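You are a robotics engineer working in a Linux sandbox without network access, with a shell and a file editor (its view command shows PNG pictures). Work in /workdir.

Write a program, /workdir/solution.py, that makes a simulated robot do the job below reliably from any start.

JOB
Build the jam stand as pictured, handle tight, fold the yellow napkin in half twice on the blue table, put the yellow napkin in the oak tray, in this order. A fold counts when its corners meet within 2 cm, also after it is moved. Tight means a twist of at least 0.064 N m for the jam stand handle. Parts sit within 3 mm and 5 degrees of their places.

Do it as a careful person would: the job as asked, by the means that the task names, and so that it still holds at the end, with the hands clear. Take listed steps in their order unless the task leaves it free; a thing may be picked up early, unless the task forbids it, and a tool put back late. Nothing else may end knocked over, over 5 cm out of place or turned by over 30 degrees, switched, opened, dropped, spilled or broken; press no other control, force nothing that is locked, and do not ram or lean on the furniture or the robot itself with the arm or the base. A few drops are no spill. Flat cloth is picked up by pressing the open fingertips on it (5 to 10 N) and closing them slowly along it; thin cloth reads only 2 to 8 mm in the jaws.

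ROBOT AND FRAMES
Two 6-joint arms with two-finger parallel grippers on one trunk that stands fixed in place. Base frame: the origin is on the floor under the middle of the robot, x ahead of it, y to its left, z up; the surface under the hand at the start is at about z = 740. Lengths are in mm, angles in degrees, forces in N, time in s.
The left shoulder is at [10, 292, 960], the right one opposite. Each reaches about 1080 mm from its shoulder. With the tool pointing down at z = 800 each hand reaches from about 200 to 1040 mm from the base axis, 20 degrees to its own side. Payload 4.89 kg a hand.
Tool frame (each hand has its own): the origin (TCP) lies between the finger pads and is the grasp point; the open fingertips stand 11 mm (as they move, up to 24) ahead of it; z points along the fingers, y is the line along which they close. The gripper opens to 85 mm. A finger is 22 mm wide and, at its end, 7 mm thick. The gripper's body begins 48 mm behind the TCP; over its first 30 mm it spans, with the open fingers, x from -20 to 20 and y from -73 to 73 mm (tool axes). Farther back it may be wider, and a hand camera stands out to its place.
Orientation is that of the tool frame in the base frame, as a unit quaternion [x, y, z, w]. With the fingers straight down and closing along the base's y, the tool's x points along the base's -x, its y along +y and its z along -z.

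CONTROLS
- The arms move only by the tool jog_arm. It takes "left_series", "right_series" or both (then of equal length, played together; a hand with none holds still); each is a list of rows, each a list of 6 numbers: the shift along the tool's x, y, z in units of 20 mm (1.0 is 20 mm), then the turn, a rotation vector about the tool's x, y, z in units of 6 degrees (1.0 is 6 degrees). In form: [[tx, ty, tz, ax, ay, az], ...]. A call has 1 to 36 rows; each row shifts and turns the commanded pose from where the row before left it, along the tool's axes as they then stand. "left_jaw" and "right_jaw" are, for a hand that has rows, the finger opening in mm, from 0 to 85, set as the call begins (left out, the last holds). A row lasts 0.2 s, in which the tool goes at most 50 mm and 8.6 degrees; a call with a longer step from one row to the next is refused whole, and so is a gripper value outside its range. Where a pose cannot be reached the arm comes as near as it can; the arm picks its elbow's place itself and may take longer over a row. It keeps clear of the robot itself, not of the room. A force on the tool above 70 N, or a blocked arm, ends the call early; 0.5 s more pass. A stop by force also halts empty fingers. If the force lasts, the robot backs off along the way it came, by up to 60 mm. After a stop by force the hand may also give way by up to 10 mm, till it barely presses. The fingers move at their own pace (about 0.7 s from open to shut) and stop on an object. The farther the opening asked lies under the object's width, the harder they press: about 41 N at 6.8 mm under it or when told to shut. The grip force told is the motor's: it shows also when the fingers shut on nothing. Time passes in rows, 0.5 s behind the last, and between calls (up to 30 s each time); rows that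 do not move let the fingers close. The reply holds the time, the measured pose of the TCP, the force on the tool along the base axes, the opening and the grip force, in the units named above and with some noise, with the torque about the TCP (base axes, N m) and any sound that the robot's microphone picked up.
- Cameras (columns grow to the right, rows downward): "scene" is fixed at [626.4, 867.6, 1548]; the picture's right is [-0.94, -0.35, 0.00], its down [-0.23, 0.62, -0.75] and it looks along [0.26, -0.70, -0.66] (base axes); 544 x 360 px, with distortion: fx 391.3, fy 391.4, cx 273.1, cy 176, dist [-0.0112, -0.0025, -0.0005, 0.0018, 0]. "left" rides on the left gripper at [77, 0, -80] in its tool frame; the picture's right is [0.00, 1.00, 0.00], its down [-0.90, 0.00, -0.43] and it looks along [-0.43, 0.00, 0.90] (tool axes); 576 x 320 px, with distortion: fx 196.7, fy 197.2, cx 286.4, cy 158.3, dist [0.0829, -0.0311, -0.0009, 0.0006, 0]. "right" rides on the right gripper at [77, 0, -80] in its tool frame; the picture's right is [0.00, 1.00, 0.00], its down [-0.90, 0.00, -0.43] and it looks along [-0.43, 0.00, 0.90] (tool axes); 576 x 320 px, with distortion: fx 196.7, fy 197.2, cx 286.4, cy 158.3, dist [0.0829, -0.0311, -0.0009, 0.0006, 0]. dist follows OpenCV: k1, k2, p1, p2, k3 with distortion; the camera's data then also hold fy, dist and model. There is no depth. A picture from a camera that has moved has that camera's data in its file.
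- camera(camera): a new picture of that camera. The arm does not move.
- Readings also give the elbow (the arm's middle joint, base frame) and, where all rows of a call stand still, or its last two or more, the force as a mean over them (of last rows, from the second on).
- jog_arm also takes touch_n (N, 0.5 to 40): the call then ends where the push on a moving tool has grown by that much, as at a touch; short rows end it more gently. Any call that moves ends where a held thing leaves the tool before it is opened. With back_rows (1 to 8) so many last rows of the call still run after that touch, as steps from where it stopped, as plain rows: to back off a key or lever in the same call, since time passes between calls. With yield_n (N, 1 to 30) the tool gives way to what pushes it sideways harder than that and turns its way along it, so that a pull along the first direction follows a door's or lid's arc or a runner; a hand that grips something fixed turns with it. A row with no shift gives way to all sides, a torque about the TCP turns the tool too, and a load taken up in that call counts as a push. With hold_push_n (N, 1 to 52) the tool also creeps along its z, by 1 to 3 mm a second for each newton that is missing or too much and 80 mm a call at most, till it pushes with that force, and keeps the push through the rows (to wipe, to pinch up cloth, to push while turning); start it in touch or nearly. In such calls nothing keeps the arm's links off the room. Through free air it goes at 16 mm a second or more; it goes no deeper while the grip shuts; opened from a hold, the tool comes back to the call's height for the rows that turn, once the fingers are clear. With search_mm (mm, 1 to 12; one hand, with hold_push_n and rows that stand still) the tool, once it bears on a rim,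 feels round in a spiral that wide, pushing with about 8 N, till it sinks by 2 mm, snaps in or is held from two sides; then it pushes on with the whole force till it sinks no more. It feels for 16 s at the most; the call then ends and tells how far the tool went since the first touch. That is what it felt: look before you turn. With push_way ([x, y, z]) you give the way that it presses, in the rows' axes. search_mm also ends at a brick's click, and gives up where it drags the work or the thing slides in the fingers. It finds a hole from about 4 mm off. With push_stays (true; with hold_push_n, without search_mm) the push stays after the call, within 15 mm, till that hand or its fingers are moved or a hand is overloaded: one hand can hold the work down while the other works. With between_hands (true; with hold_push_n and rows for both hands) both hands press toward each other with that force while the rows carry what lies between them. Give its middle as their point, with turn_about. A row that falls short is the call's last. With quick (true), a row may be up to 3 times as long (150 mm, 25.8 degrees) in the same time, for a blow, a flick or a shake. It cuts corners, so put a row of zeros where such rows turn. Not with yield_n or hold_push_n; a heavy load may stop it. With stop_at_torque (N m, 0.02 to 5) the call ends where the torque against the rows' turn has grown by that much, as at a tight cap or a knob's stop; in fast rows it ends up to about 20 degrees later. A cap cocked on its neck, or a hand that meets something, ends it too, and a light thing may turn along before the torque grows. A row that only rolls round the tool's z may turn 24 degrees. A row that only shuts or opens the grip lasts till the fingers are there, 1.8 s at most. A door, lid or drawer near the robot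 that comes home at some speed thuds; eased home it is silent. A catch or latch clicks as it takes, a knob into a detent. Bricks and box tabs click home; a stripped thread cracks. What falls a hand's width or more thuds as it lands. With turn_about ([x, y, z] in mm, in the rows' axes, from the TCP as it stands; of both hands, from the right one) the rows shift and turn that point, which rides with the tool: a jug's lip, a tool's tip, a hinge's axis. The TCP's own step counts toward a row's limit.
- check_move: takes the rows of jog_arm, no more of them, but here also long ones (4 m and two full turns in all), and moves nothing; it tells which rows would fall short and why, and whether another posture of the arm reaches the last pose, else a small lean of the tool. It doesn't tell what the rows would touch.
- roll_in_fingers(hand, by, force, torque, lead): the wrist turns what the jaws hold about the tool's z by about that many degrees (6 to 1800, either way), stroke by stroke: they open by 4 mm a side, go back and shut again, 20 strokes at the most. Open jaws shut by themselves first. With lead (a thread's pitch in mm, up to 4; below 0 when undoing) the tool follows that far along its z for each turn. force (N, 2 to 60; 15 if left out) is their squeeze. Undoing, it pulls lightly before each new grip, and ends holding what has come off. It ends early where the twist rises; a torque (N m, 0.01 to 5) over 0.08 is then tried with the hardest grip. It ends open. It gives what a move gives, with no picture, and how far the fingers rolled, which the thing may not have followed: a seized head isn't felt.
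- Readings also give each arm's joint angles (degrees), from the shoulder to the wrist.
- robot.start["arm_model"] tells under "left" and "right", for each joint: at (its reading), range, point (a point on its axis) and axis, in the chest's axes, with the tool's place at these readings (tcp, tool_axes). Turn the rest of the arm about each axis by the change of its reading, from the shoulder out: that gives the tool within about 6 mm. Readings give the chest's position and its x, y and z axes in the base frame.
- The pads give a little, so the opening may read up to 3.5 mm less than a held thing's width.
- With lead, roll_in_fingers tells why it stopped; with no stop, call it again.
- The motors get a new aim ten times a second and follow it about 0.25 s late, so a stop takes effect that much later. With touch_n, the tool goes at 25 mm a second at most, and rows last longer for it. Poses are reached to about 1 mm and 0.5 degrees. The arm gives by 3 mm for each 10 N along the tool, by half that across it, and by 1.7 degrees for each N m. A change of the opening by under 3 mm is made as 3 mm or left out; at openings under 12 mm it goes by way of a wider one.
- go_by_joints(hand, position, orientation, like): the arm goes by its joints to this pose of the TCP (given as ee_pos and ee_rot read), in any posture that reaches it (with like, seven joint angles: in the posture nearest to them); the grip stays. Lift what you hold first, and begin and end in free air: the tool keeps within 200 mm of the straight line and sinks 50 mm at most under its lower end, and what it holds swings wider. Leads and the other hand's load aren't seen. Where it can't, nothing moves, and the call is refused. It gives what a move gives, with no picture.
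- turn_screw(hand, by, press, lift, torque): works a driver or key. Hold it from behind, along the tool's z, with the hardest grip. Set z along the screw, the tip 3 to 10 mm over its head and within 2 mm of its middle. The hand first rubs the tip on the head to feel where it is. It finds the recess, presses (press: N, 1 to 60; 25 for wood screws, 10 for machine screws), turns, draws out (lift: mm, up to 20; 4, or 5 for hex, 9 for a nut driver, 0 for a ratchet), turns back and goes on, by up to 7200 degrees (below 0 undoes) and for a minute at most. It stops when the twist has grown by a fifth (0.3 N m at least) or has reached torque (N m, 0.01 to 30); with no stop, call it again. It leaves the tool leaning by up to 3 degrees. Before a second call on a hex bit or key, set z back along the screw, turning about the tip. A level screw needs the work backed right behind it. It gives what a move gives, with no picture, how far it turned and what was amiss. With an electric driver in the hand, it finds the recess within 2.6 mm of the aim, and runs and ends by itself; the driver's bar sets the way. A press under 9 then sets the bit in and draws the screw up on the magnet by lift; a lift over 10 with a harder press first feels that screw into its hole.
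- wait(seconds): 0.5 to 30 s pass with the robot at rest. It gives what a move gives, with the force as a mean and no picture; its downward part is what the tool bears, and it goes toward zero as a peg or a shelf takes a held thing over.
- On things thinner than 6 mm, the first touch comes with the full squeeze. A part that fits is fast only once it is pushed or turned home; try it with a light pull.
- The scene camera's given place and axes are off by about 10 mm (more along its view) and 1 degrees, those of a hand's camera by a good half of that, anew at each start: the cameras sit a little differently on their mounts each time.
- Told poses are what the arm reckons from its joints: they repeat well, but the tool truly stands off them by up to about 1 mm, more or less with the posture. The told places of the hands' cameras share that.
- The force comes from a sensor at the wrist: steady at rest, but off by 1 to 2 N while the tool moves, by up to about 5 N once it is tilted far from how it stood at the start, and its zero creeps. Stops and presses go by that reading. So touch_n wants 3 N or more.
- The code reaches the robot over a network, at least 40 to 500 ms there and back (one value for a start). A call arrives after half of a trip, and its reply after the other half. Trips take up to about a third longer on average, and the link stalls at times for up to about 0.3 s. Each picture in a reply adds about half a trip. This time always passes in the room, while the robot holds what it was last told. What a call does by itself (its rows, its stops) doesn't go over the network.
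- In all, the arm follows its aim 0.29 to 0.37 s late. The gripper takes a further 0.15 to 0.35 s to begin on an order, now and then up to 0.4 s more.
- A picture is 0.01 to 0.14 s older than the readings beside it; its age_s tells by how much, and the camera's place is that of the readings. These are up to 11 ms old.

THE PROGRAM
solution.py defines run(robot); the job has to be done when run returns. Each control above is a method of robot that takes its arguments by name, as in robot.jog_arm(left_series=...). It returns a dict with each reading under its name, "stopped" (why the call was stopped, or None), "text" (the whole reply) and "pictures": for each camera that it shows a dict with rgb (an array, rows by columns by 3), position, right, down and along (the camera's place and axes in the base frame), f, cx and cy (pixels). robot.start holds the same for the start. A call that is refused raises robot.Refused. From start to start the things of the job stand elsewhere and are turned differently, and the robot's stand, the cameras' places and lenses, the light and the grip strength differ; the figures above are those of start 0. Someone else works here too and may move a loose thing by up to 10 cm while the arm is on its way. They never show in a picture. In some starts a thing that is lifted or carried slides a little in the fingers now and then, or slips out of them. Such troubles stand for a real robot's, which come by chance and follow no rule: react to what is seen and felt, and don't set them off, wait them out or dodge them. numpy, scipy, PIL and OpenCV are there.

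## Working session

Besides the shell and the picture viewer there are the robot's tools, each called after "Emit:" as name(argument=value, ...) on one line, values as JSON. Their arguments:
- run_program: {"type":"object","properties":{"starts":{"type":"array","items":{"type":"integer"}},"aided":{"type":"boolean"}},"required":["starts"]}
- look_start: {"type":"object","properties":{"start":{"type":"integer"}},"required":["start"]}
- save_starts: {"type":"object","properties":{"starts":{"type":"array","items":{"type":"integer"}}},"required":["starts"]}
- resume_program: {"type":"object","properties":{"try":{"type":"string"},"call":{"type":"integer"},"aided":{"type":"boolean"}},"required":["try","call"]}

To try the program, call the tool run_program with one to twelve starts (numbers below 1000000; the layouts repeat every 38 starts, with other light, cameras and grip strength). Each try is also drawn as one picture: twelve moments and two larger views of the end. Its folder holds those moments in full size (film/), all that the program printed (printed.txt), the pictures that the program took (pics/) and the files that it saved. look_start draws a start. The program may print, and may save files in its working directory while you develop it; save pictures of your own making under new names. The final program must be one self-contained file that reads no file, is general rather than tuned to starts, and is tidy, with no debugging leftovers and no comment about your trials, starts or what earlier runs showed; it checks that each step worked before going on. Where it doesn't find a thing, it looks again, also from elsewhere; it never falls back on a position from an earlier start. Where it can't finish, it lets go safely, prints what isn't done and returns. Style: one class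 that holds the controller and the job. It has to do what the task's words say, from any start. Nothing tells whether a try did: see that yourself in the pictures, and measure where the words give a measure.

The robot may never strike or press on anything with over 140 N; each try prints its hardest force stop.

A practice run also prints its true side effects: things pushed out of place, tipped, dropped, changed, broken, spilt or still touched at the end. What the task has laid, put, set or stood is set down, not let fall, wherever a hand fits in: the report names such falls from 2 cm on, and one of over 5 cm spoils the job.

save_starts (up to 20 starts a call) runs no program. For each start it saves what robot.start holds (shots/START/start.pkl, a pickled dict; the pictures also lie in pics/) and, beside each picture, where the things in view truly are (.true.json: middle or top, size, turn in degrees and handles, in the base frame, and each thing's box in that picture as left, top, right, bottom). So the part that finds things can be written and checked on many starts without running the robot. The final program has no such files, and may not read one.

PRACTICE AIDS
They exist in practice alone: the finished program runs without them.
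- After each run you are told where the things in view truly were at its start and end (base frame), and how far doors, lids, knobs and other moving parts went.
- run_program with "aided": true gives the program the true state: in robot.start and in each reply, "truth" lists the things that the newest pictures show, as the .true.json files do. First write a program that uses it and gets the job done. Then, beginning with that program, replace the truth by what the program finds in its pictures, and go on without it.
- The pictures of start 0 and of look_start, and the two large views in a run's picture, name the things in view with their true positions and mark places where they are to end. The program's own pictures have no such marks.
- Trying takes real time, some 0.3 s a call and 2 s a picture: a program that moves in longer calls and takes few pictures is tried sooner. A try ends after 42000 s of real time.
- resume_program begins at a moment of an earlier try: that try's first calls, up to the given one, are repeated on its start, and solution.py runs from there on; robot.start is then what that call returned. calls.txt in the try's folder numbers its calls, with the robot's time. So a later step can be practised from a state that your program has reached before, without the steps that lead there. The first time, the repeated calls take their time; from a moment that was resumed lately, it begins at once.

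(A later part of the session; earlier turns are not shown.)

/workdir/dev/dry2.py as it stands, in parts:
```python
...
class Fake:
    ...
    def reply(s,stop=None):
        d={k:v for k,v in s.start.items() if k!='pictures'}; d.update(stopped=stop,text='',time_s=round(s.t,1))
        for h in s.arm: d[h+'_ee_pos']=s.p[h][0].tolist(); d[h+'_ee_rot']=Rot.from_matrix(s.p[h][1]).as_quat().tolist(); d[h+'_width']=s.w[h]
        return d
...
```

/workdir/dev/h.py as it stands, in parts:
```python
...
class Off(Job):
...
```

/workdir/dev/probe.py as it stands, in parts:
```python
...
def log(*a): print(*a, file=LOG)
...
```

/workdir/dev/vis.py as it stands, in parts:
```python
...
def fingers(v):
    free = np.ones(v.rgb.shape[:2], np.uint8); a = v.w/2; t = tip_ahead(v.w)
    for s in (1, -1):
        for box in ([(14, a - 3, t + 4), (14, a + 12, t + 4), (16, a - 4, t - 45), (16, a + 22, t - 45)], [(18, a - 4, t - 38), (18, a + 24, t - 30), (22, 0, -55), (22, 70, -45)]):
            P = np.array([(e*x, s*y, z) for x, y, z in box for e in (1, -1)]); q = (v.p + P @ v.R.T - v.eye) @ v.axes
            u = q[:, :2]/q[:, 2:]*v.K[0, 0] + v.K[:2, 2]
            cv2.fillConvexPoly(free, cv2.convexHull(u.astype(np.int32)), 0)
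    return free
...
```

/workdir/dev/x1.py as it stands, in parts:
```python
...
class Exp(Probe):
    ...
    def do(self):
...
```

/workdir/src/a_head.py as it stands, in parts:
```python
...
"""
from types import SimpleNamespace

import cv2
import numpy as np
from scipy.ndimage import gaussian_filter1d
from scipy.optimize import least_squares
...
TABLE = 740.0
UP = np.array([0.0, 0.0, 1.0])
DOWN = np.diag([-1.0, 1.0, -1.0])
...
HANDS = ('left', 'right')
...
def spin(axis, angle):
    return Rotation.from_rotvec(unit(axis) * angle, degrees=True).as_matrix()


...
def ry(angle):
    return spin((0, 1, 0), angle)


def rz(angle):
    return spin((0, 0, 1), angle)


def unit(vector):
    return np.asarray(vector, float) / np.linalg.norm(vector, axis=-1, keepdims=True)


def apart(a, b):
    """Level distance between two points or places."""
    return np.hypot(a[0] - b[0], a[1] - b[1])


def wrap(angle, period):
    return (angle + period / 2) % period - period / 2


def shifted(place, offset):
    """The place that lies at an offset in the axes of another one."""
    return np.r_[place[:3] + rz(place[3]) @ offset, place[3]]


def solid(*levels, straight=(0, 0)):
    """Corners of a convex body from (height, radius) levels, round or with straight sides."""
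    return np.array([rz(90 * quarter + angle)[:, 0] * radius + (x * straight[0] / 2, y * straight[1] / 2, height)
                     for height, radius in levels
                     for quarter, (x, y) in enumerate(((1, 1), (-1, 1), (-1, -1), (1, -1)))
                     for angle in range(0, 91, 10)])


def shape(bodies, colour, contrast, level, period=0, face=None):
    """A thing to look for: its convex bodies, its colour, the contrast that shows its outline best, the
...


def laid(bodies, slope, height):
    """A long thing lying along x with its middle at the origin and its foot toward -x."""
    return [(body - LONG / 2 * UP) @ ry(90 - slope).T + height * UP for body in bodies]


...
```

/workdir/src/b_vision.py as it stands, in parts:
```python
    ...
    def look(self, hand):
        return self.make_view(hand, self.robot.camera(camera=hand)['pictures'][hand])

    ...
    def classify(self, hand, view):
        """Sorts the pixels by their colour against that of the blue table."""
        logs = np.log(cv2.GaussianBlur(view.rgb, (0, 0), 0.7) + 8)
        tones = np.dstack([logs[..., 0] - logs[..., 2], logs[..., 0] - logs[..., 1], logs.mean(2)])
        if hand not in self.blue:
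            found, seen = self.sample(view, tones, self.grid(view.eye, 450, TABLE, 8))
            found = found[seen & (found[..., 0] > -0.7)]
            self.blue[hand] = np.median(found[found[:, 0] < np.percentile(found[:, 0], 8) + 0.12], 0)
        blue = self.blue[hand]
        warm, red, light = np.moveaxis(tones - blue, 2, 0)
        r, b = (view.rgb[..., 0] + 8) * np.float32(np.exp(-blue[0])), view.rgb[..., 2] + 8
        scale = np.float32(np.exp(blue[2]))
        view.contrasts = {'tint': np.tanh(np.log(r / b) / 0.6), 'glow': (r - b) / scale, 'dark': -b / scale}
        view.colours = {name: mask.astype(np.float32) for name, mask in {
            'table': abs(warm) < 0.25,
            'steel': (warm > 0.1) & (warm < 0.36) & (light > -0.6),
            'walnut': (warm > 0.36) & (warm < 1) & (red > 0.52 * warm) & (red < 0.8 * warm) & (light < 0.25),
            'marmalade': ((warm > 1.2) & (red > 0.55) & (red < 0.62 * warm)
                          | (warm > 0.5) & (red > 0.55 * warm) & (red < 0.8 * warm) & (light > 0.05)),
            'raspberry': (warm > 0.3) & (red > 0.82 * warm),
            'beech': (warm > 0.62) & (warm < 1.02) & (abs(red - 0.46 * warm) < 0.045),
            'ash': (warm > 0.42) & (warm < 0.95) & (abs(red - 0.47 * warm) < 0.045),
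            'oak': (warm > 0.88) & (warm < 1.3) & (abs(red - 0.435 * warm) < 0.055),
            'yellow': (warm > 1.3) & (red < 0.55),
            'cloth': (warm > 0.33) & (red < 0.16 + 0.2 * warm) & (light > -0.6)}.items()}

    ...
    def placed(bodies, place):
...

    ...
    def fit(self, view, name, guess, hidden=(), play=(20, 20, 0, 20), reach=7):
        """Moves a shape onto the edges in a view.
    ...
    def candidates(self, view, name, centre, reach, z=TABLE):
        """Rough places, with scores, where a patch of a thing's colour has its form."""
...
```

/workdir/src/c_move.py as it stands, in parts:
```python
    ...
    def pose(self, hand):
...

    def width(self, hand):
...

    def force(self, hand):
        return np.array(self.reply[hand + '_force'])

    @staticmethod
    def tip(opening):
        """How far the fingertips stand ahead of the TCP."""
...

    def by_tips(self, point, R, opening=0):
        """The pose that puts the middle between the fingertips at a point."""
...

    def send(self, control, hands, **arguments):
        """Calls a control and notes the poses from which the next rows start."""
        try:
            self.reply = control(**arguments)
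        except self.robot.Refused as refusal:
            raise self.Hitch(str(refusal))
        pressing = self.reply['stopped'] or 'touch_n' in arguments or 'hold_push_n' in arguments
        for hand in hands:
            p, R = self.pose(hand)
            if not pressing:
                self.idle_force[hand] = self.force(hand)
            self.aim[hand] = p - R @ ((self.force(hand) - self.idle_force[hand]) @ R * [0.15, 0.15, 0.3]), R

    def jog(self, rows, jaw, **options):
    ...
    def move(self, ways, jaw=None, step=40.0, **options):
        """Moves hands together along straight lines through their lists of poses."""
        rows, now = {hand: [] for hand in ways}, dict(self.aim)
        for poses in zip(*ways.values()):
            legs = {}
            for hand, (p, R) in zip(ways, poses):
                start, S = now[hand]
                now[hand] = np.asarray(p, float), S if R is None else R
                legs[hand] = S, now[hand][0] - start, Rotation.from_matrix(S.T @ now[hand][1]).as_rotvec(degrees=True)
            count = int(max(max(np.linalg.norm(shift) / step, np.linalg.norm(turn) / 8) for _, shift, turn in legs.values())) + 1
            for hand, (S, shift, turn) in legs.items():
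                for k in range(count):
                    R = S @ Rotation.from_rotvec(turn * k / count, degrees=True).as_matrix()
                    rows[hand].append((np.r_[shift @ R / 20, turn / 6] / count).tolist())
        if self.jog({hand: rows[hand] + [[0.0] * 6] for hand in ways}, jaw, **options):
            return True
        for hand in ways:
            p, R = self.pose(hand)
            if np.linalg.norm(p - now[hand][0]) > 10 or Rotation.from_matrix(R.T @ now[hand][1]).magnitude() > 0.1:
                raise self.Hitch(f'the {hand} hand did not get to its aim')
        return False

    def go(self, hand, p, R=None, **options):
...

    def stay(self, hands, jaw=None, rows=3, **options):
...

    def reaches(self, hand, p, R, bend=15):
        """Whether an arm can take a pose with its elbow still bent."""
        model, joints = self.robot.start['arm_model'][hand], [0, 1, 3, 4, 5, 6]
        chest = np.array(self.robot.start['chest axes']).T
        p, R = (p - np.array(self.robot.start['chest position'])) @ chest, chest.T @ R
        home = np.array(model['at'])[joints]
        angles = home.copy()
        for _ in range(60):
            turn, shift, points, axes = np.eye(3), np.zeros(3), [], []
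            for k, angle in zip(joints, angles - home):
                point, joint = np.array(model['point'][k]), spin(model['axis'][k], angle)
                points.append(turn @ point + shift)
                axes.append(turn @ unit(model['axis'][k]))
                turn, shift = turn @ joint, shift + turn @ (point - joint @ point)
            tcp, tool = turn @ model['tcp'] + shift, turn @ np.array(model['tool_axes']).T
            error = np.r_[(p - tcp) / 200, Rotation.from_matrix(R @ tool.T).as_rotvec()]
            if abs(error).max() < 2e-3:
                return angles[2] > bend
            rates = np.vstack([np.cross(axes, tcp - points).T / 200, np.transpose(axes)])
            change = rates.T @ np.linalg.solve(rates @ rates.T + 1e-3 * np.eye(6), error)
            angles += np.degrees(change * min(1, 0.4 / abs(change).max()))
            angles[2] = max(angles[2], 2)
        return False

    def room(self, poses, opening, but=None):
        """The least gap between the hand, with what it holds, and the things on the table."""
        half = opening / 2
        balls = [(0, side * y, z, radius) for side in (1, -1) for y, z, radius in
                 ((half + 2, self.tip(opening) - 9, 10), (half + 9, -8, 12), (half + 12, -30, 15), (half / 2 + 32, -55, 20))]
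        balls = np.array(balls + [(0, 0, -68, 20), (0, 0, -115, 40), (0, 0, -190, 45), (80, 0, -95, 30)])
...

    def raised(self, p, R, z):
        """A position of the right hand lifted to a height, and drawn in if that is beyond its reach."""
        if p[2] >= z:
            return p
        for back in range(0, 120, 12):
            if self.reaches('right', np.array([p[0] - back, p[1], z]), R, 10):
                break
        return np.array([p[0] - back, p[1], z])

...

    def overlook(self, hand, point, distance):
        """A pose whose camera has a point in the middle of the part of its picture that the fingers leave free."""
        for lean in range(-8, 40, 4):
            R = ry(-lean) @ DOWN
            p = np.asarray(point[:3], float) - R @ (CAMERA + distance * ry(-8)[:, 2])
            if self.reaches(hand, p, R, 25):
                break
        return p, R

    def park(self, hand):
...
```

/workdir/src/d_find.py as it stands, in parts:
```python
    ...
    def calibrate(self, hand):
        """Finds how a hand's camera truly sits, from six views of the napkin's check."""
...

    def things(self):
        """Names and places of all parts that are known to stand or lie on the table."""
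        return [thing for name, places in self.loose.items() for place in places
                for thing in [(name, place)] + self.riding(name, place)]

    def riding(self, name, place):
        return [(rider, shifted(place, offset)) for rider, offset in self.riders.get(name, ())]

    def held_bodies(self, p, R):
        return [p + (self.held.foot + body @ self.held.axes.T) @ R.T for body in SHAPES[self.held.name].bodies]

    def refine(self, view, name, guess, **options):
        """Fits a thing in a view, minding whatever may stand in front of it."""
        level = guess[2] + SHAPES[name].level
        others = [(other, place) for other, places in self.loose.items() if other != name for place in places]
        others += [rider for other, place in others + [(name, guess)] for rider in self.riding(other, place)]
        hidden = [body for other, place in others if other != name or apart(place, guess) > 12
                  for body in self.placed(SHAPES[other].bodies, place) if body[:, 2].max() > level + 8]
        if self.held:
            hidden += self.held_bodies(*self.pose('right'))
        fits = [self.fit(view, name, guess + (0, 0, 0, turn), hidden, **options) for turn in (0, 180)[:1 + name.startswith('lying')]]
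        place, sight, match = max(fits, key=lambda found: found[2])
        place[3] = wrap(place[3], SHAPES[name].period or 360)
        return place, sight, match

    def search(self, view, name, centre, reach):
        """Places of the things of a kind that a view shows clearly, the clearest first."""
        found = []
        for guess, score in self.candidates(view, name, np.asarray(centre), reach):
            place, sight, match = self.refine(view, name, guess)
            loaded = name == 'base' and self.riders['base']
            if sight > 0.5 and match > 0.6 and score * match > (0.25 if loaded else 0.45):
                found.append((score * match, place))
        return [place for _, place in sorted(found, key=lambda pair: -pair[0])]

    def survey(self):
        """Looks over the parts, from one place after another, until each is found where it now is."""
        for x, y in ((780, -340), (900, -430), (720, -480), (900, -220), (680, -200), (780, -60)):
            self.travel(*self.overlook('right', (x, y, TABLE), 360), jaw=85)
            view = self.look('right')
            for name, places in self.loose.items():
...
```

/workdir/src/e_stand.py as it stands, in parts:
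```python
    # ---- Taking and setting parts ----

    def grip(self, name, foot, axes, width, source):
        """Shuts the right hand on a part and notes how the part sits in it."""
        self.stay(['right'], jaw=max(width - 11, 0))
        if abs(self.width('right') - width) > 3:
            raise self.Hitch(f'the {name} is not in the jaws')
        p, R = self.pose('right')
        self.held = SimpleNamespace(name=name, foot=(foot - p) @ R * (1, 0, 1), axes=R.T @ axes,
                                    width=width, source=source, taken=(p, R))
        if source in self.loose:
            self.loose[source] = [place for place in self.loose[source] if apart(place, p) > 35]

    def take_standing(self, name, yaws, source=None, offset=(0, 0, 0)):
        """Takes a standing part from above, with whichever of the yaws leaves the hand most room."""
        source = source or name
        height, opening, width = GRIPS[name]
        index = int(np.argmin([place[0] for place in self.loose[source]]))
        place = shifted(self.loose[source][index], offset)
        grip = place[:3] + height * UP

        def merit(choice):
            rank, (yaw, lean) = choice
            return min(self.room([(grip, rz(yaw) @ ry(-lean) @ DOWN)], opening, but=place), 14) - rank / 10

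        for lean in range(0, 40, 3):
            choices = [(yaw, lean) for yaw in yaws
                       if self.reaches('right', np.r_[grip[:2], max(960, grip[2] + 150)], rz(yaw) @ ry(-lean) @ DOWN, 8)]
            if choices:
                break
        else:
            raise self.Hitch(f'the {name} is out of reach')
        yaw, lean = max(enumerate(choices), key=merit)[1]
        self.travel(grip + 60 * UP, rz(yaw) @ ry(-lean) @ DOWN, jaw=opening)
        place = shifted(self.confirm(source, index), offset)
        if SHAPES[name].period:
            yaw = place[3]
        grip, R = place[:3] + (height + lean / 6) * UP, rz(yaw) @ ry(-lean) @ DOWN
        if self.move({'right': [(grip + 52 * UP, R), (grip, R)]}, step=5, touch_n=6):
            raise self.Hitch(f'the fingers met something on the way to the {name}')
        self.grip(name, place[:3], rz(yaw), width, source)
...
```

View /workdir/view/a.png

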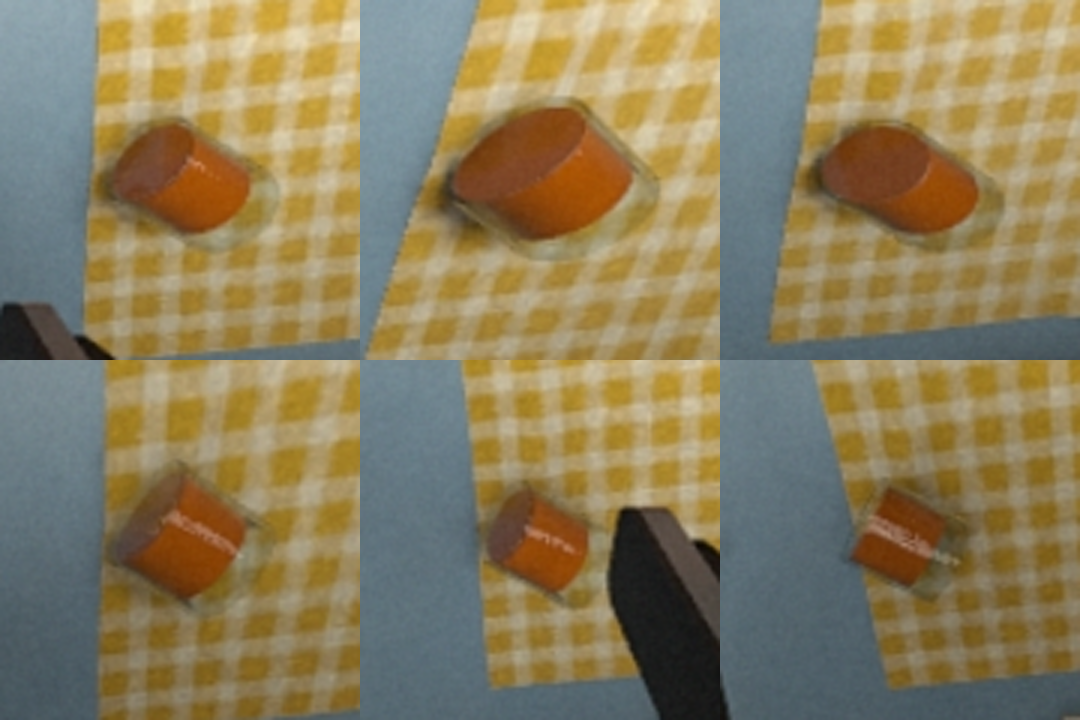

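```bash
cd /workdir; cp -r src /tmp/src_019; python - <<'E'
import re
def sub(f,a,b,n=1):
    s=open(f).read(); assert s.count(a)>=1,(f,a); open(f,'w').write(s.replace(a,b) if n==0 else s.replace(a,b,n))
f='src/a_head.py'
s=open(f).read()
i=s.index('def laid(')
s=s[:i]+'''def lying(middle, slope, height, grip, width, pitch):
    """How a part lies: where its middle is from its foot, the slope and the height of its axis. And how it is
    taken to be stood up: how far from its foot, its width there, and the angle between it and the fingers."""
    return SimpleNamespace(middle=middle, slope=slope, height=height, grip=grip, width=width, pitch=pitch)


def laid(bodies, name):
    """The bodies of a part that lies along x, with its middle at the origin and its foot toward -x."""
    part = LYING[name]
    return [(body - part.middle * UP) @ ry(90 - part.slope).T + part.height * UP for body in bodies]


# The parts and their number. The base is long in y, the spoon block in x.
PARTS = {'base': 1, 'block': 1, 'handle': 1, 'marmalade': 1, 'raspberry': 1, 'lid': 2, 'spoon': 2}
BASE_TOP, RECESS_FLOOR, HOLE_FLOOR, STUD, THREAD = 22, 13, 6, 9, 3
RECESS_AT, HOLE_AT, BLOCK_HOLE_AT, POT_HEIGHT, LID_PLUG, KNOB_AT = 53, 32, 26, 60, 6, 111
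HANDLE = [solid((0, 8), (11, 8), (18, 5)), solid((18, 5), (93, 5)), solid((93, 5), (99, 14), (112, 14), (116, 9))]
SPOON = [solid((0, 4.5), (3, 6), (62, 6), (84, 4.5)),
         solid(*[(99 - 17 * np.cos(a), 12 * np.sin(a)) for a in np.linspace(0, np.pi, 9)]) * (0.35, 1, 1)]
POT, JAM = [solid((0, 28), (POT_HEIGHT, 28))], [solid((4, 24), (44, 24))]
LID = [solid((LID_PLUG, 28), (9, 28)), solid((0, 9), (27, 9), (29, 6))]

# The seats of the parts, those of the base in the order of the leaflet, and how deep they are.
SEATS = {'base': [('handle', (0, 0, BASE_TOP)), ('marmalade', (0, RECESS_AT, RECESS_FLOOR)), ('raspberry', (0, -RECESS_AT, RECESS_FLOOR))]
         + [('lid', (0, side * RECESS_AT, RECESS_FLOOR + POT_HEIGHT - LID_PLUG)) for side in (1, -1)]
         + [('spoon', (side * HOLE_AT, 0, HOLE_FLOOR)) for side in (1, -1)],
         'block': [('spoon', (side * BLOCK_HOLE_AT, 0, HOLE_FLOOR)) for side in (-1, 1)]}
DEPTHS = {'handle': STUD - THREAD, 'marmalade': BASE_TOP - RECESS_FLOOR, 'raspberry': BASE_TOP - RECESS_FLOOR,
          'lid': LID_PLUG, 'spoon': BASE_TOP - HOLE_FLOOR}

# How standing parts are taken: height of the grip, opening before it, width in the jaws.
GRIPS = {'marmalade': (57, 72, 56), 'raspberry': (57, 72, 56), 'lid': (39, 35, 17.6), 'spoon': (106, 40, 23.7)}
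LYING = {'handle': lying(58, 3.4, 11.3, 70, 9.7, 72), 'spoon': lying(58, 0, 6, 70, 11, 60),
         'marmalade': lying(24, 0, 28, 38, 56, 45), 'raspberry': lying(24, 0, 28, 38, 56, 45)}

SHAPES = {
    'base': shape([solid((2, 45), (4, 47), (19, 47), (BASE_TOP, 45), straight=(0, 92))], 'walnut', 'dark', 22, 180),
    'block': shape([solid((0, 1), (22, 1), straight=(98, 38))], 'ash', 'tint', 22, 180),
    'handle': shape(HANDLE, 'steel', 'odd', 112),
    'marmalade': shape(POT, 'marmalade', 'glow', 44, face=[solid((44, 24))]),
    'raspberry': shape(POT, 'raspberry', 'glow', 44, face=[solid((44, 24))]),
    'lid': shape(LID, 'beech', 'glow', 9),
    'spoon': shape(SPOON, 'beech', 'glow', 99, 180),
    'lying handle': shape(laid(HANDLE, 'handle'), 'steel', 'odd', 11, 360),
    'lying marmalade': shape(laid(POT, 'marmalade'), 'marmalade', 'red', 28, 360, laid(JAM, 'marmalade')),
    'lying raspberry': shape(laid(POT, 'raspberry'), 'raspberry', 'red', 28, 360, laid(JAM, 'raspberry')),
    'lying spoon': shape(laid(SPOON, 'spoon'), 'beech', 'tint', 6, 360),
    'tray': shape([solid((0, 18), (35, 22), straight=(216, 216))], 'oak', 'tint', 35, 90),
}
# The shapes in which each part may be found loose on the table.
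FORMS = {part: [part] * (part not in ('handle', 'spoon')) + ['lying ' + part] * (part in LYING) for part in PARTS}

# The napkin is pinched with this opening, so far inside its hem, which takes up so much of its length.
PINCH, INSET, GATHER = 42, 15, 16
# Its corners hang so far over the table's edge, where all layers can be taken together.
OVERHANG = 14


class Job:
    """The controller of both arms and the job that they do."""

    class Hitch(Exception):
        """A step did not go as it should."""

    def __init__(self, robot):
        self.robot = robot
        self.reply = robot.start
        self.aim = {hand: self.pose(hand) for hand in HANDS}
        self.idle_wrench = {hand: self.wrench(hand) for hand in HANDS}
        self.mounting = {hand: np.zeros(6) for hand in HANDS}
        self.blue = {}
        self.loose = {form: [] for forms in FORMS.values() for form in forms}
        self.riders = {'base': [], 'block': list(SEATS['block'])}
        self.held = None
        self.tight = False
        self.napkin = None
        self.table_edge = None
        self.crest = None

'''
open(f,'w').write(s)
sub(f,'from types import SimpleNamespace\n','from contextlib import suppress\nfrom types import SimpleNamespace\n')
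sub(f,'import gaussian_filter1d','import gaussian_filter, gaussian_filter1d')
sub(f,'''def wrap(''','''def askew(R, S):
    """Angle between two turns."""
    return np.degrees(Rotation.from_matrix(R.T @ S).magnitude())


def wrap(''')
f='src/b_vision.py'
sub(f,'''        scale = np.float32(np.exp(blue[2]))
        view.contrasts = {'tint': np.tanh(np.log(r / b) / 0.6), 'glow': (r - b) / scale, 'dark': -b / scale}
''','''        scale, tint = np.float32(np.exp(blue[2])), np.tanh(np.log(r / b) / 0.6)
        around = (np.float32(cv2.medianBlur(np.uint8(tint * 120 + 128), 61)) - 128) / 120
        view.contrasts = {'tint': tint, 'odd': np.tanh((tint - around) / 0.22), 'glow': (r - b) / scale, 'dark': -b / scale,
                          'red': np.log((view.rgb[..., 0] + 8) / (view.rgb[..., 1] + 8))}
''')
sub(f,"'oak': (warm > 0.88)","'oak': (warm > 0.72)")
f='src/c_move.py'
sub(f,'''    def force(self, hand):
        return np.array(self.reply[hand + '_force'])
''','''    def wrench(self, hand):
        return np.array([self.reply[hand + '_force'], self.reply[hand + '_torque']])
''')
sub(f,'''        """Calls a control and notes the poses from which the next rows start."""''','''        """Calls a control and notes the poses from which the next rows start: the measured ones, less the arm's give."""''')
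sub(f,'''            if not pressing:
                self.idle_force[hand] = self.force(hand)
            self.aim[hand] = p - R @ ((self.force(hand) - self.idle_force[hand]) @ R * [0.15, 0.15, 0.3]), R
''','''            if not pressing and np.linalg.norm((self.wrench(hand) - self.idle_wrench[hand])[0]) < 6:
                self.idle_wrench[hand] = self.wrench(hand)
            force, torque = self.wrench(hand) - self.idle_wrench[hand]
            self.aim[hand] = p - R @ (force @ R * [0.15, 0.15, 0.3]), Rotation.from_rotvec(-1.7 * torque, degrees=True).as_matrix() @ R
''')
sub(f,"Rotation.from_matrix(R.T @ now[hand][1]).magnitude() > 0.1","askew(R, now[hand][1]) > 6")
s=open(f).read()
i=s.index('    def reaches('); k=s.index('        for _ in range(60):')
s=s[:i]+'''    def joints(self, hand, p, R):
        """The six angles with which an arm takes a pose in its usual posture, or None."""
        model, joints = self.robot.start['arm_model'][hand], [0, 1, 3, 4, 5, 6]
        chest = np.array(self.robot.start['chest axes']).T
        p, R = (p - np.array(self.robot.start['chest position'])) @ chest, chest.T @ R
        home = np.array(model['at'])[joints]
        angles = home + (0, 0, 0, 0, 0, np.degrees(np.arctan2(R[0, 1] + R[1, 0], R[1, 1] - R[0, 0])) * -1)
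'''+s[k:]
s=s.replace('''                return angles[2] > bend
''','''                return np.r_[angles[:5], wrap(angles[5], 360)]
''').replace('''            angles[2] = max(angles[2], 2)
        return False
''','''            angles[2] = max(angles[2], 2)
        return None

    def reaches(self, hand, p, R, bend=15):
        """Whether an arm can take a pose with its elbow still bent and its wrist clear of its stops."""
        angles = self.joints(hand, p, R)
        return angles is not None and angles[2] > bend and -60 < angles[3] < 268 and 20 < angles[4] < 160 and abs(angles[5]) < 168
''')
i=s.index('    def raised('); k=s.index('    def overlook(')
s=s[:i]+'''    def raised(self, hand, p, R, z):
        """A position lifted to a height, and drawn in if that is beyond the arm's reach."""
        if p[2] >= z:
            return p
        spots = [np.array([p[0] - back, p[1], z]) for back in range(0, 120, 12)]
        return next((spot for spot in spots if self.reaches(hand, spot, R, 10)), spots[0])

    def travel(self, p, R, jaw=None):
        """Takes the right hand up, across and down to a pose, no higher than it takes to pass everything."""
        start, S = self.aim['right']
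        roll, last, turns = self.reply['right_joint angles'][6], self.joints('right', p, R), [S, R]
        if last is not None and abs(last[5] - roll) > 140:
            turns.insert(1, rz(last[0] - (roll + last[5]) / 2) @ DOWN)
        blend = Slerp(np.linspace(0, 1, len(turns)), Rotation.from_matrix(turns))(np.linspace(0, 1, 25)).as_matrix()
        opening = max(self.width('right'), jaw or 0)
        gap = np.clip(self.room([(p, R)], opening) - 3, 6, 16)
        for z in np.arange(min(start[2], p[2], 1000), 1020, 12):
            ends = [self.raised('right', q, Q, z) for q, Q in ((start, S), (p, R))]
            if self.room(zip(np.linspace(*ends, 25), blend), opening) > gap:
                break
        self.move({'right': list(zip(np.linspace(*ends, len(turns)), turns)) + [(p, R)]}, jaw, 30 if self.held else 40)

'''+s[k:]
open(f,'w').write(s)
E
cd dev; python - <<'E'
from h import *
j=Off()
for yaw in (0,45,-90,150,-150,175):
  for lean in (0,45,72):
    print(yaw,lean,j.joints('right',np.array([800,-350,820.]),rz(yaw)@ry(-lean)@DOWN))
E
```

```text
0 0 [ -4.99  44.12  77.07 121.2   89.99  -4.99]
0 45 [ -6.51  44.34 106.78 195.95  85.39  -4.61]
0 72 [ -7.28  59.06 105.97 236.91  83.07  -2.26]
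45 0 [ -4.99  44.12  77.08 121.21  89.99 -49.99]
45 45 [-17.18  43.19 101.78 170.    51.28 -53.27]
45 72 [-22.39  58.29 100.31 208.4   28.59 -36.57]
-90 0 [ -4.99  44.13  77.06 121.2   89.99  85.01]
-90 45 [  8.13  52.72  70.05 114.75 134.42 101.42]
-90 72 [ 12.42  61.66  61.03  89.22 158.24 125.46]
150 0 [  -4.99   44.08   77.13  121.22   89.99 -154.99]
150 45 [  -9.69   76.48   13.49   46.83   75.78 -165.33]
150 72 None
-150 0 [ -4.99  44.12  77.07 121.2   89.99 145.01]
-150 45 None
-150 72 None
175 0 [  -4.99   44.12   77.07  121.2    89.99 -179.99]
175 45 None
175 72 None
```

```bash
cd /workdir; sed -i 's/R\[1, 1\] - R\[0, 0\])) \* -1)/R[1, 1] - R[0, 0])))/' src/c_move.py; python - <<'E'
f='src/d_find.py'
s=open(f).read()
i=s.index('    def things(')
s=s[:i]+'''    def things(self):
        """Shapes and places of all parts that are known to be on the table."""
        return [thing for name, places in self.loose.items() for place in places
                for thing in [(name, place)] + self.riding(name, place)]

    def riding(self, name, place):
        return [(rider, shifted(place, offset)) for rider, offset in self.riders.get(name, ())]

    def lacking(self, part):
        """How many parts of a kind are neither known to be in a seat nor to be loose on the table."""
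        seated = [name for riders in self.riders.values() for name, _ in riders]
        return PARTS[part] - seated.count(part) - sum(len(self.loose[form]) for form in FORMS[part])

    def held_bodies(self, p, R):
        return [p + (self.held.foot + body @ self.held.axes.T) @ R.T for body in SHAPES[self.held.name].bodies]

    def refine(self, view, name, guess, **options):
        """Fits a thing in a view, minding whatever may stand in front of it."""
        level = guess[2] + SHAPES[name].level
        others = [(other, place) for other, places in self.loose.items() if other != name for place in places]
        others += [rider for other, place in others + [(name, guess)] for rider in self.riding(other, place)]
        hidden = [body for other, place in others if other != name or apart(place, guess) > 12
                  for body in self.placed(SHAPES[other].bodies, place) if body[:, 2].max() > level + 8]
        if self.held:
            hidden += self.held_bodies(*self.pose('right'))
        guesses = [guess]
        if name.startswith('lying'):
            guesses = [shifted(guess, (slide, 0, 0)) + (0, 0, 0, turn) for turn in (0, 180) for slide in (0, -8, 8)]
        place, sight, match = max((self.fit(view, name, start, hidden, **options) for start in guesses), key=lambda found: found[2])
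        place[3] = wrap(place[3], SHAPES[name].period or 360)
        return place, sight, match

    def search(self, view, name, centre, reach):
        """The things of a shape that a view shows clearly: how clearly, the shape and the place."""
        found = []
        for guess, score in self.candidates(view, name, np.asarray(centre), reach):
            place, sight, match = self.refine(view, name, guess)
            loaded = name == 'base' and self.riders['base']
            if sight > 0.5 and match > 0.6 and score * match > (0.25 if loaded else 0.45):
                found.append((score * match, name, place))
        return sorted(found, key=lambda thing: -thing[0])

    def sits(self, view, carrier, seat):
        """Whether a view shows a part in a seat of the base or the block."""
        due = shifted(self.loose[carrier][0], seat[1])
        place, sight, match = self.refine(view, seat[0], due, play=(10, 10, 0, 0))
        return sight > 0.3 and match > 0.5 and apart(place, due) < 4

    def find_more(self, view, part, centre):
        """Looks for what is lacking of a kind of part, on the table and then in its seats."""
        found = [thing for form in FORMS[part] for thing in self.search(view, form, centre, 290)]
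        for _, form, place in sorted(found, key=lambda thing: -thing[0]):
            if self.lacking(part) and all(part not in other or apart(place, at) > 35 for other, at in self.things()):
                self.loose[form].append(place)
        for carrier, seats in SEATS.items():
            for seat in seats:
                if (seat[0] == part and self.lacking(part) and self.loose[carrier] and seat not in self.riders[carrier]
                        and self.sits(view, carrier, seat)):
                    self.riders[carrier].append(seat)

    def survey(self):
        """Looks over the parts, from one place after another, until each is found where it now is."""
        for x, y in ((745, -340), (900, -400), (720, -500), (900, -200), (680, -200), (780, -40)):
            self.travel(*self.overlook('right', (x, y, TABLE), 360), jaw=85)
            view = self.look('right')
            for name, places in self.loose.items():
                fits = [(old,) + self.refine(view, name, old) for old in places]
                places[:] = [old if sight < 0.5 else new for old, new, sight, match in fits if sight < 0.5 or match > 0.55]
            for part in filter(self.lacking, PARTS):
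                self.find_more(view, part, (x + 60, y))
            if not any(map(self.lacking, PARTS)):
                return
        raise self.Hitch('not found: ' + ', '.join(filter(self.lacking, PARTS)))

    def confirm(self, name, index=0):
        """Takes a close look at a loose thing just before acting on it."""
        old = self.loose[name][index]
        place, sight, match = self.refine(self.look('right'), name, old)
        if sight < 0.15 or match < 0.5:
            raise self.Hitch(f'the {name} is no longer where it was')
        if name == 'base' and apart(place, old) < 4:
            place = old + wrap(place - old, 180) * sight / (sight + 0.5)
        self.loose[name][index] = place
        return place

'''
open(f,'w').write(s)

open('src/e_stand.py','w').write('''    # ---- Taking and setting parts ----

    def grip(self, name, foot, axes, width, source):
        """Shuts the right hand on a part and notes how the part sits in it."""
        self.stay(['right'], jaw=max(width - 11, 0))
        if abs(self.width('right') - width) > 3:
            raise self.Hitch(f'the {name} is not in the jaws')
        p, R = self.pose('right')
        self.held = SimpleNamespace(name=name, foot=(foot - p) @ R * (1, 0, 1), axes=R.T @ axes,
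                                    width=width, source=source, taken=(p, R))
        if source != 'block':
            self.loose[source].sort(key=lambda place: apart(place, p))
            del self.loose[source][0]

    def check_held(self):
        if abs(self.width('right') - self.held.width) > 3.5:
            raise self.Hitch(f'the {self.held.name} has slipped out')

    def release(self):
        """Opens the right hand and draws it back from the part."""
        held, self.held = self.held, None
        self.stay(['right'], jaw=held.width + 14)
        p, R = self.aim['right']
        self.go('right', p - 60 * (R[:, 2] if R[2, 2] > -0.8 else -UP), step=20)

    def take_standing(self, name, yaws, source, offset=(0, 0, 0)):
        """Takes a standing part from above, with whichever of the yaws leaves the hand most room."""
        height, opening, width = GRIPS[name]
        index = int(np.argmin([place[0] for place in self.loose[source]]))
        place = shifted(self.loose[source][index], offset)
        grip = place[:3] + height * UP

        def merit(choice):
            rank, (yaw, lean) = choice
            return min(self.room([(grip, rz(yaw) @ ry(-lean) @ DOWN)], opening, but=place), 14) - rank / 10

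        for lean in range(0, 40, 3):
            choices = [(yaw, lean) for yaw in yaws
                       if self.reaches('right', np.r_[grip[:2], max(960, grip[2] + 150)], rz(yaw) @ ry(-lean) @ DOWN, 8)]
            if choices:
                break
        else:
            raise self.Hitch(f'the {name} is out of reach')
        yaw, lean = max(enumerate(choices), key=merit)[1]
        self.travel(grip + 60 * UP, rz(yaw) @ ry(-lean) @ DOWN, jaw=opening)
        place = shifted(self.confirm(source, index), offset)
        if SHAPES[name].period:
            yaw = place[3]
        grip, R = place[:3] + (height + lean / 6) * UP, rz(yaw) @ ry(-lean) @ DOWN
        if self.move({'right': [(grip + 52 * UP, R), (grip, R)]}, step=5, touch_n=6):
            raise self.Hitch(f'the fingers met something on the way to the {name}')
        self.grip(name, place[:3], rz(yaw), width, source)

    def lying_grip(self, name, place):
        """The best way to take a lying part. It is direct if the part can be stood up in that grip."""
        part, plans = LYING[name], []
        along = rz(place[3]) @ ry(-part.slope)[:, 0]
        point = place[:3] + part.height * UP + (part.grip - part.middle) * along
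        for pitch, flip in [(part.pitch, 0)] + [(pitch, flip) for pitch in (63, 76, 90, 104, 117) for flip in (0, 180)]:
            for roll in sorted(range(-44, 45, 4), key=abs):
                down = spin(along, roll) @ unit(along * along[2] - UP)
                axes = np.c_[down, np.cross(along, down), along]
                R = axes @ ry(-pitch) @ DOWN @ rz(flip)
                poses = [(point - back * R[:, 2], R) for back in (15, 55, 95)]
                if all(self.reaches('right', *pose, 12) for pose in poses[::2]):
                    direct = (pitch, flip) == (part.pitch, 0)
                    cost = (abs(roll) + 4 * max(5 - self.room(poses, part.width + 11, but=place), 0)
                            + (0 if direct else 22 + abs(pitch - 90) / 3 + askew(R, self.aim['right'][1]) / 20))
                    plans.append(SimpleNamespace(point=point, R=R, axes=axes, roll=abs(roll), direct=direct, cost=cost))
                    break
            if plans and plans[0].cost < 22:
                break
        if not plans:
            raise self.Hitch(f'the {name} is out of reach')
        return min(plans, key=lambda plan: plan.cost)

    def take_lying(self, name):
        """Takes a lying part so that it can be stood up. Where that can't be done as it lies,
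        lays it down anew, nearer by and across the arm, and tells so by returning False."""
        source, part = 'lying ' + name, LYING[name]
        plan = self.lying_grip(name, self.loose[source][0])
        for _ in range(3):
            self.travel(plan.point - 95 * plan.R[:, 2], plan.R, jaw=max(60, part.width + 20))
            plan = self.lying_grip(name, self.confirm(source))
            if askew(plan.R, self.aim['right'][1]) < 25:
                break
        else:
            raise self.Hitch(f'the {name} does not lie still')
        point, R, axes = plan.point, plan.R, plan.axes
        self.move({'right': [(point - 85 * R[:, 2], R), (point - (40 + part.width / 2) * R[:, 2], R)]},
                  jaw=1.1 * part.width + 10, step=15)
        self.go('right', point - 8 * R[:, 2], R, step=2.5, touch_n=4)
        if plan.roll > 14:
            self.stay(['right'], jaw=part.width + 4)
            self.go('right', point - 8 * R[:, 2], R, step=2, touch_n=3)
        p, R = self.pose('right')
        x, z = np.linalg.solve(np.array([UP, axes[:, 2]]) @ R[:, ::2], [point[2] - p[2], (point - p) @ axes[:, 2]])
        if z > self.tip(part.width) + 2:
            raise self.Hitch(f'the fingers did not get round the {name}')
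        turn = wrap(-90 - self.loose[source][0][3], 360)
        self.grip(name, p + R @ (x, 0, z) - part.grip * axes[:, 2], R @ plan.R.T @ axes, part.width, source)
        self.go('right', p - 50 * R[:, 2], R, step=15)
        if not plan.direct:
            self.put_aside([rz(turn + more) @ R for more in (0, -30, 30, -60, 60, -90, 90, 180)])
        return plan.direct

    def put_aside(self, turns):
        """Sets the held part down where the table is free, with the hand in the first of some turns that will do."""
        spots = []
        for rank, R in enumerate(turns):
            z = TABLE - np.vstack(self.held_bodies(np.zeros(3), R))[:, 2].min()
            next_grip = R @ self.held.axes @ ry(-LYING[self.held.name].pitch) @ DOWN
            for p in np.mgrid[740:950:25, -540:-220:25, z:z + 1].reshape(3, -1).T:
                room = self.room([(p, R), (p, next_grip)], self.held.width + 14)
                spots.append((min(room, 30) - apart(p, self.aim['right'][0]) / 30 - 8 * rank, p, R))
        p, R = next(((p, R) for _, p, R in sorted(spots, key=lambda spot: -spot[0])
                     if self.reaches('right', p, R) and self.reaches('right', p - 60 * R[:, 2] + 40 * UP, R)), self.held.taken)
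        self.travel(p + 25 * UP, R)
        self.touch_down(p, R, 14, 10)
        self.release()

    def holding_at(self, place, yaw):
        """The pose of the right hand that stands the held part upright at a place."""
        R = rz(yaw) @ self.held.axes.T
        return place[:3] - R @ self.held.foot, R

    def bring(self, offset, yaw, height):
        """Carries the held part to above its seat, looks at the base again and gives the pose that seats it."""
        self.check_held()
        for _ in range(2):
            base = self.loose['base'][0]
            p, R = self.holding_at(shifted(base, offset), base[3] + yaw)
            self.travel(p + height * UP, R)
            self.check_held()
            try:
                base = self.confirm('base')
                return self.holding_at(shifted(base, offset), base[3] + yaw)
            except self.Hitch:
                self.find_base_again()
        raise self.Hitch('the base does not stay in its place')

    def find_base_again(self):
        """Looks for the base from higher up, with the held part out of the way."""
        old = self.loose['base'][0]
        p, R = self.aim['right']
        self.go('right', self.raised('right', p, R, 1000))
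        for shift in ((110, 0), (110, -100), (110, 100), (190, 0)):
            self.travel(np.r_[old[:2] + shift, 1020], DOWN)
            found = self.search(self.look('right'), 'base', old, 150)
            if found:
                self.loose['base'] = [found[0][2]]
                return
        raise self.Hitch('the base is not found')

    def touch_down(self, p, R, above, below):
        """Lowers the right hand past a pose until it bears on something. Tells how far above the pose that is."""
        start = self.aim['right'][0]
        self.move({'right': [(np.r_[start[:2], max(start[2], p[2] + above)], None), (p + above * UP, R)]}, step=12)
        self.go('right', p - below * UP, R, step=2, touch_n=5)
        self.check_held()
        return self.pose('right')[0][2] - p[2]

    @staticmethod
    def likeliest(pokes, depth):
        """Where a seat most likely is, from the spots at which a part came down and the heights at which it stopped.

        A part drops in within less than a millimetre of its seat's middle, and dips a little within about two.
        """
        spots = np.mgrid[-8:8.1:0.2, -8:8.1:0.2].transpose(1, 2, 0)
        belief, rim = (1 + (spots ** 2).sum(2) / 5) ** -2.5, max(0.9 * depth, pokes[:, 2].max())
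        for poke in pokes:
            off = np.linalg.norm(spots - poke[:2], axis=2)
            enters, dips = (1 / (1 + np.exp((off - reach) / blur)) for reach, blur in ((0.7, 0.12), (1.9, 0.35)))
            if poke[2] < rim - 0.78 * depth:
                belief *= enters + 0.001
            else:
                belief *= (1 - 0.95 * enters) * (dips + 0.02 if poke[2] < rim - 1 else 1 - 0.75 * dips)
        return spots.reshape(-1, 2)[gaussian_filter(belief, 2.5).argmax()]

    def seat(self, p, R):
        """Lowers the held part into its seat, feeling round for that as long as it lands on the rim."""
        depth, foot = DEPTHS[self.held.name], p + R @ self.held.foot
        spot, above, pokes = np.zeros(2), depth + 8, np.zeros((0, 3))
        for _ in range(30):
            height = self.touch_down(p + np.r_[spot, 0], R, above, 8)
            at, S = self.pose('right')
            slid = height - pokes[:, 2].max(initial=-depth)
            if slid > 2.5 and height - slid > 0.8 * depth and len(pokes) > 1:
                pokes[:, 2] += slid
            pokes = np.vstack([pokes, np.r_[(at + S @ self.held.foot - foot)[:2], height]])
            if height < max(0.2 * depth, pokes[:, 2].max() - 0.78 * depth):
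                return
            spot = self.likeliest(pokes, depth)
            above = max(pokes[:, 2].max() + 2.5, pokes[:, 2].min() + depth * (pokes[:, 2].min() < 0.75 * depth) + 1.5)
        raise self.Hitch(f'the {self.held.name} does not go into its seat')

    def put_back(self):
        """Sets down what the right hand still holds, where it was taken."""
        if self.held and abs(self.width('right') - self.held.width) < 3.5:
            p, R = self.held.taken
            self.travel(p + 30 * UP, R)
            if self.held.source == 'block':
                self.seat(p, R)
            else:
                self.touch_down(p, R, 22, 6)
            self.release()

    def withdraw(self, hand):
        """Lets go of whatever a hand touches, and takes it up and away."""
        self.stay([hand], jaw=min(self.width(hand) + 14, 85))
        p, R = self.aim[hand]
        p = p - 40 * R[:, 2] + 10 * UP
        with suppress(self.Hitch):
            self.move({hand: [(p, R), (self.raised(hand, p, R, 1000), R)]}, step=25)
        p, R = self.park(hand)[0]
        self.send(self.robot.go_by_joints, [hand], hand=hand, position=p.tolist(),
                  orientation=Rotation.from_matrix(R).as_quat().tolist(), like=list(self.robot.start[hand + '_joint angles']))

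    def recover(self):
        """Frees both hands after a hitch and forgets where the loose parts were."""
        with suppress(self.Hitch):
            self.put_back()
        self.held = None
        for hand in HANDS:
            if np.linalg.norm(self.aim[hand][0] - self.park(hand)[0][0]) > 10:
                with suppress(self.Hitch):
                    self.withdraw(hand)
        self.loose = {form: [] for form in self.loose}

    # ---- The jam stand ----

    def stand_handle(self):
        """Stands the handle on the start of the stud's thread."""
        if self.take_lying('handle'):
            p, R = self.bring((0, 0, BASE_TOP + THREAD), 5 - self.loose['base'][0][3], 32)
            error = self.touch_down(p + (0, 14, -THREAD), R, 14, 12)
            self.seat(p + error * UP, R)
            self.release()
            self.riders['base'].append(SEATS['base'][0])

    def tighten_handle(self):
        """Screws the handle down by its knob while the left hand holds the base."""
        base = self.loose['base'][0]
        self.travel(base[:3] + 215 * UP, rz(30) @ DOWN, jaw=85)
        base = self.confirm('base')
        R = rz(-55) @ ry(-40) @ DOWN @ rz(-90)
        spot = shifted(base, (0, 50, RECESS_FLOOR))[:3]
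        self.move({'left': [((600, 60, 980), rz(20) @ DOWN), self.by_tips(spot + 90 * UP - 50 * R[:, 2], R),
                            self.by_tips(spot + 22 * UP, R)]}, jaw=0)
        self.go('left', *self.by_tips(spot - 5 * UP, R), step=3, touch_n=4)
        self.stay(['left'], hold_push_n=12, push_stays=True, push_way=(-UP @ R).tolist())
        self.go('right', base[:3] + (BASE_TOP + THREAD + KNOB_AT - 3) * UP, jaw=45, step=20)
        self.stay(['right'], jaw=25)
        if self.width('right') < 26:
            self.riders['base'].clear()
            raise self.Hitch('the handle is not standing on its stud')
        for _ in range(2):
            self.send(self.robot.roll_in_fingers, ['right'], hand='right', by=1440, force=15, torque=0.1, lead=1.0)
            if self.reply['stopped']:
                break
        if 'rose to the torque' not in (self.reply['stopped'] or ''):
            raise self.Hitch('the handle does not get tight')
        self.tight = True
        self.go('right', self.aim['right'][0] + 60 * UP, jaw=50, step=20)
        p = self.aim['left'][0]
        self.move({'left': [(p + 40 * UP, R), (p + 90 * UP - 50 * R[:, 2], R), ((600, 60, 980), rz(20) @ DOWN)] + self.park('left')})

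    def fit_part(self, name, offset):
        """Takes a pot, a lid or a spoon and sets it into its seat. A pot that has fallen over is only stood up."""
        if name == 'spoon' and self.riders['block']:
            yaw, rider = 0, min(self.riders['block'])
            self.take_standing(name, [self.loose['block'][0][3]], 'block', rider[1])
            self.riders['block'].remove(rider)
        elif name == 'spoon':
            yaw = 0
            if offset[0] > 0:
                raise self.Hitch('a fallen spoon can not be brought into the far hole')
            if not self.take_lying(name):
                return
        elif self.loose[name]:
            yaw = -90 * np.sign(offset[1])
            self.take_standing(name, yaw / 6 * np.array([3, 4, 2, 5, 1, 6, 0, -1, -2, -3, -4, -5, -6]), name)
        else:
            if self.take_lying(name):
                self.put_aside([rz(yaw) @ self.held.axes.T for yaw in (0, -25, 25)])
            return
        self.seat(*self.bring(offset, yaw, DEPTHS[name] + 22))
        self.release()
        if not self.sits(self.look('right'), 'base', (name, offset)):
            raise self.Hitch(f'the {name} is not seen in its seat')
        self.riders['base'].append((name, offset))

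    def build_stand(self):
        """Looks at the parts and does the next step of the leaflet, until none is left."""
        self.calibrate('right')
        hitches = []
        for _ in range(25):
            try:
                self.survey()
                empty = [seat for seat in SEATS['base'] if seat not in self.riders['base']]
                if not empty:
                    return
                if empty[0][0] == 'handle':
                    self.stand_handle()
                elif not self.tight:
                    self.tighten_handle()
                else:
                    self.fit_part(*empty[0])
            except self.Hitch as hitch:
                hitches.append(str(hitch))
                if hitches[-4:].count(str(hitch)) == 4:
                    raise
                self.recover()
        raise self.Hitch('its parts do not come together')

''')
E
sed -n 1,30p src/f_napkin.py >/dev/null
```

```text
(no output)
```

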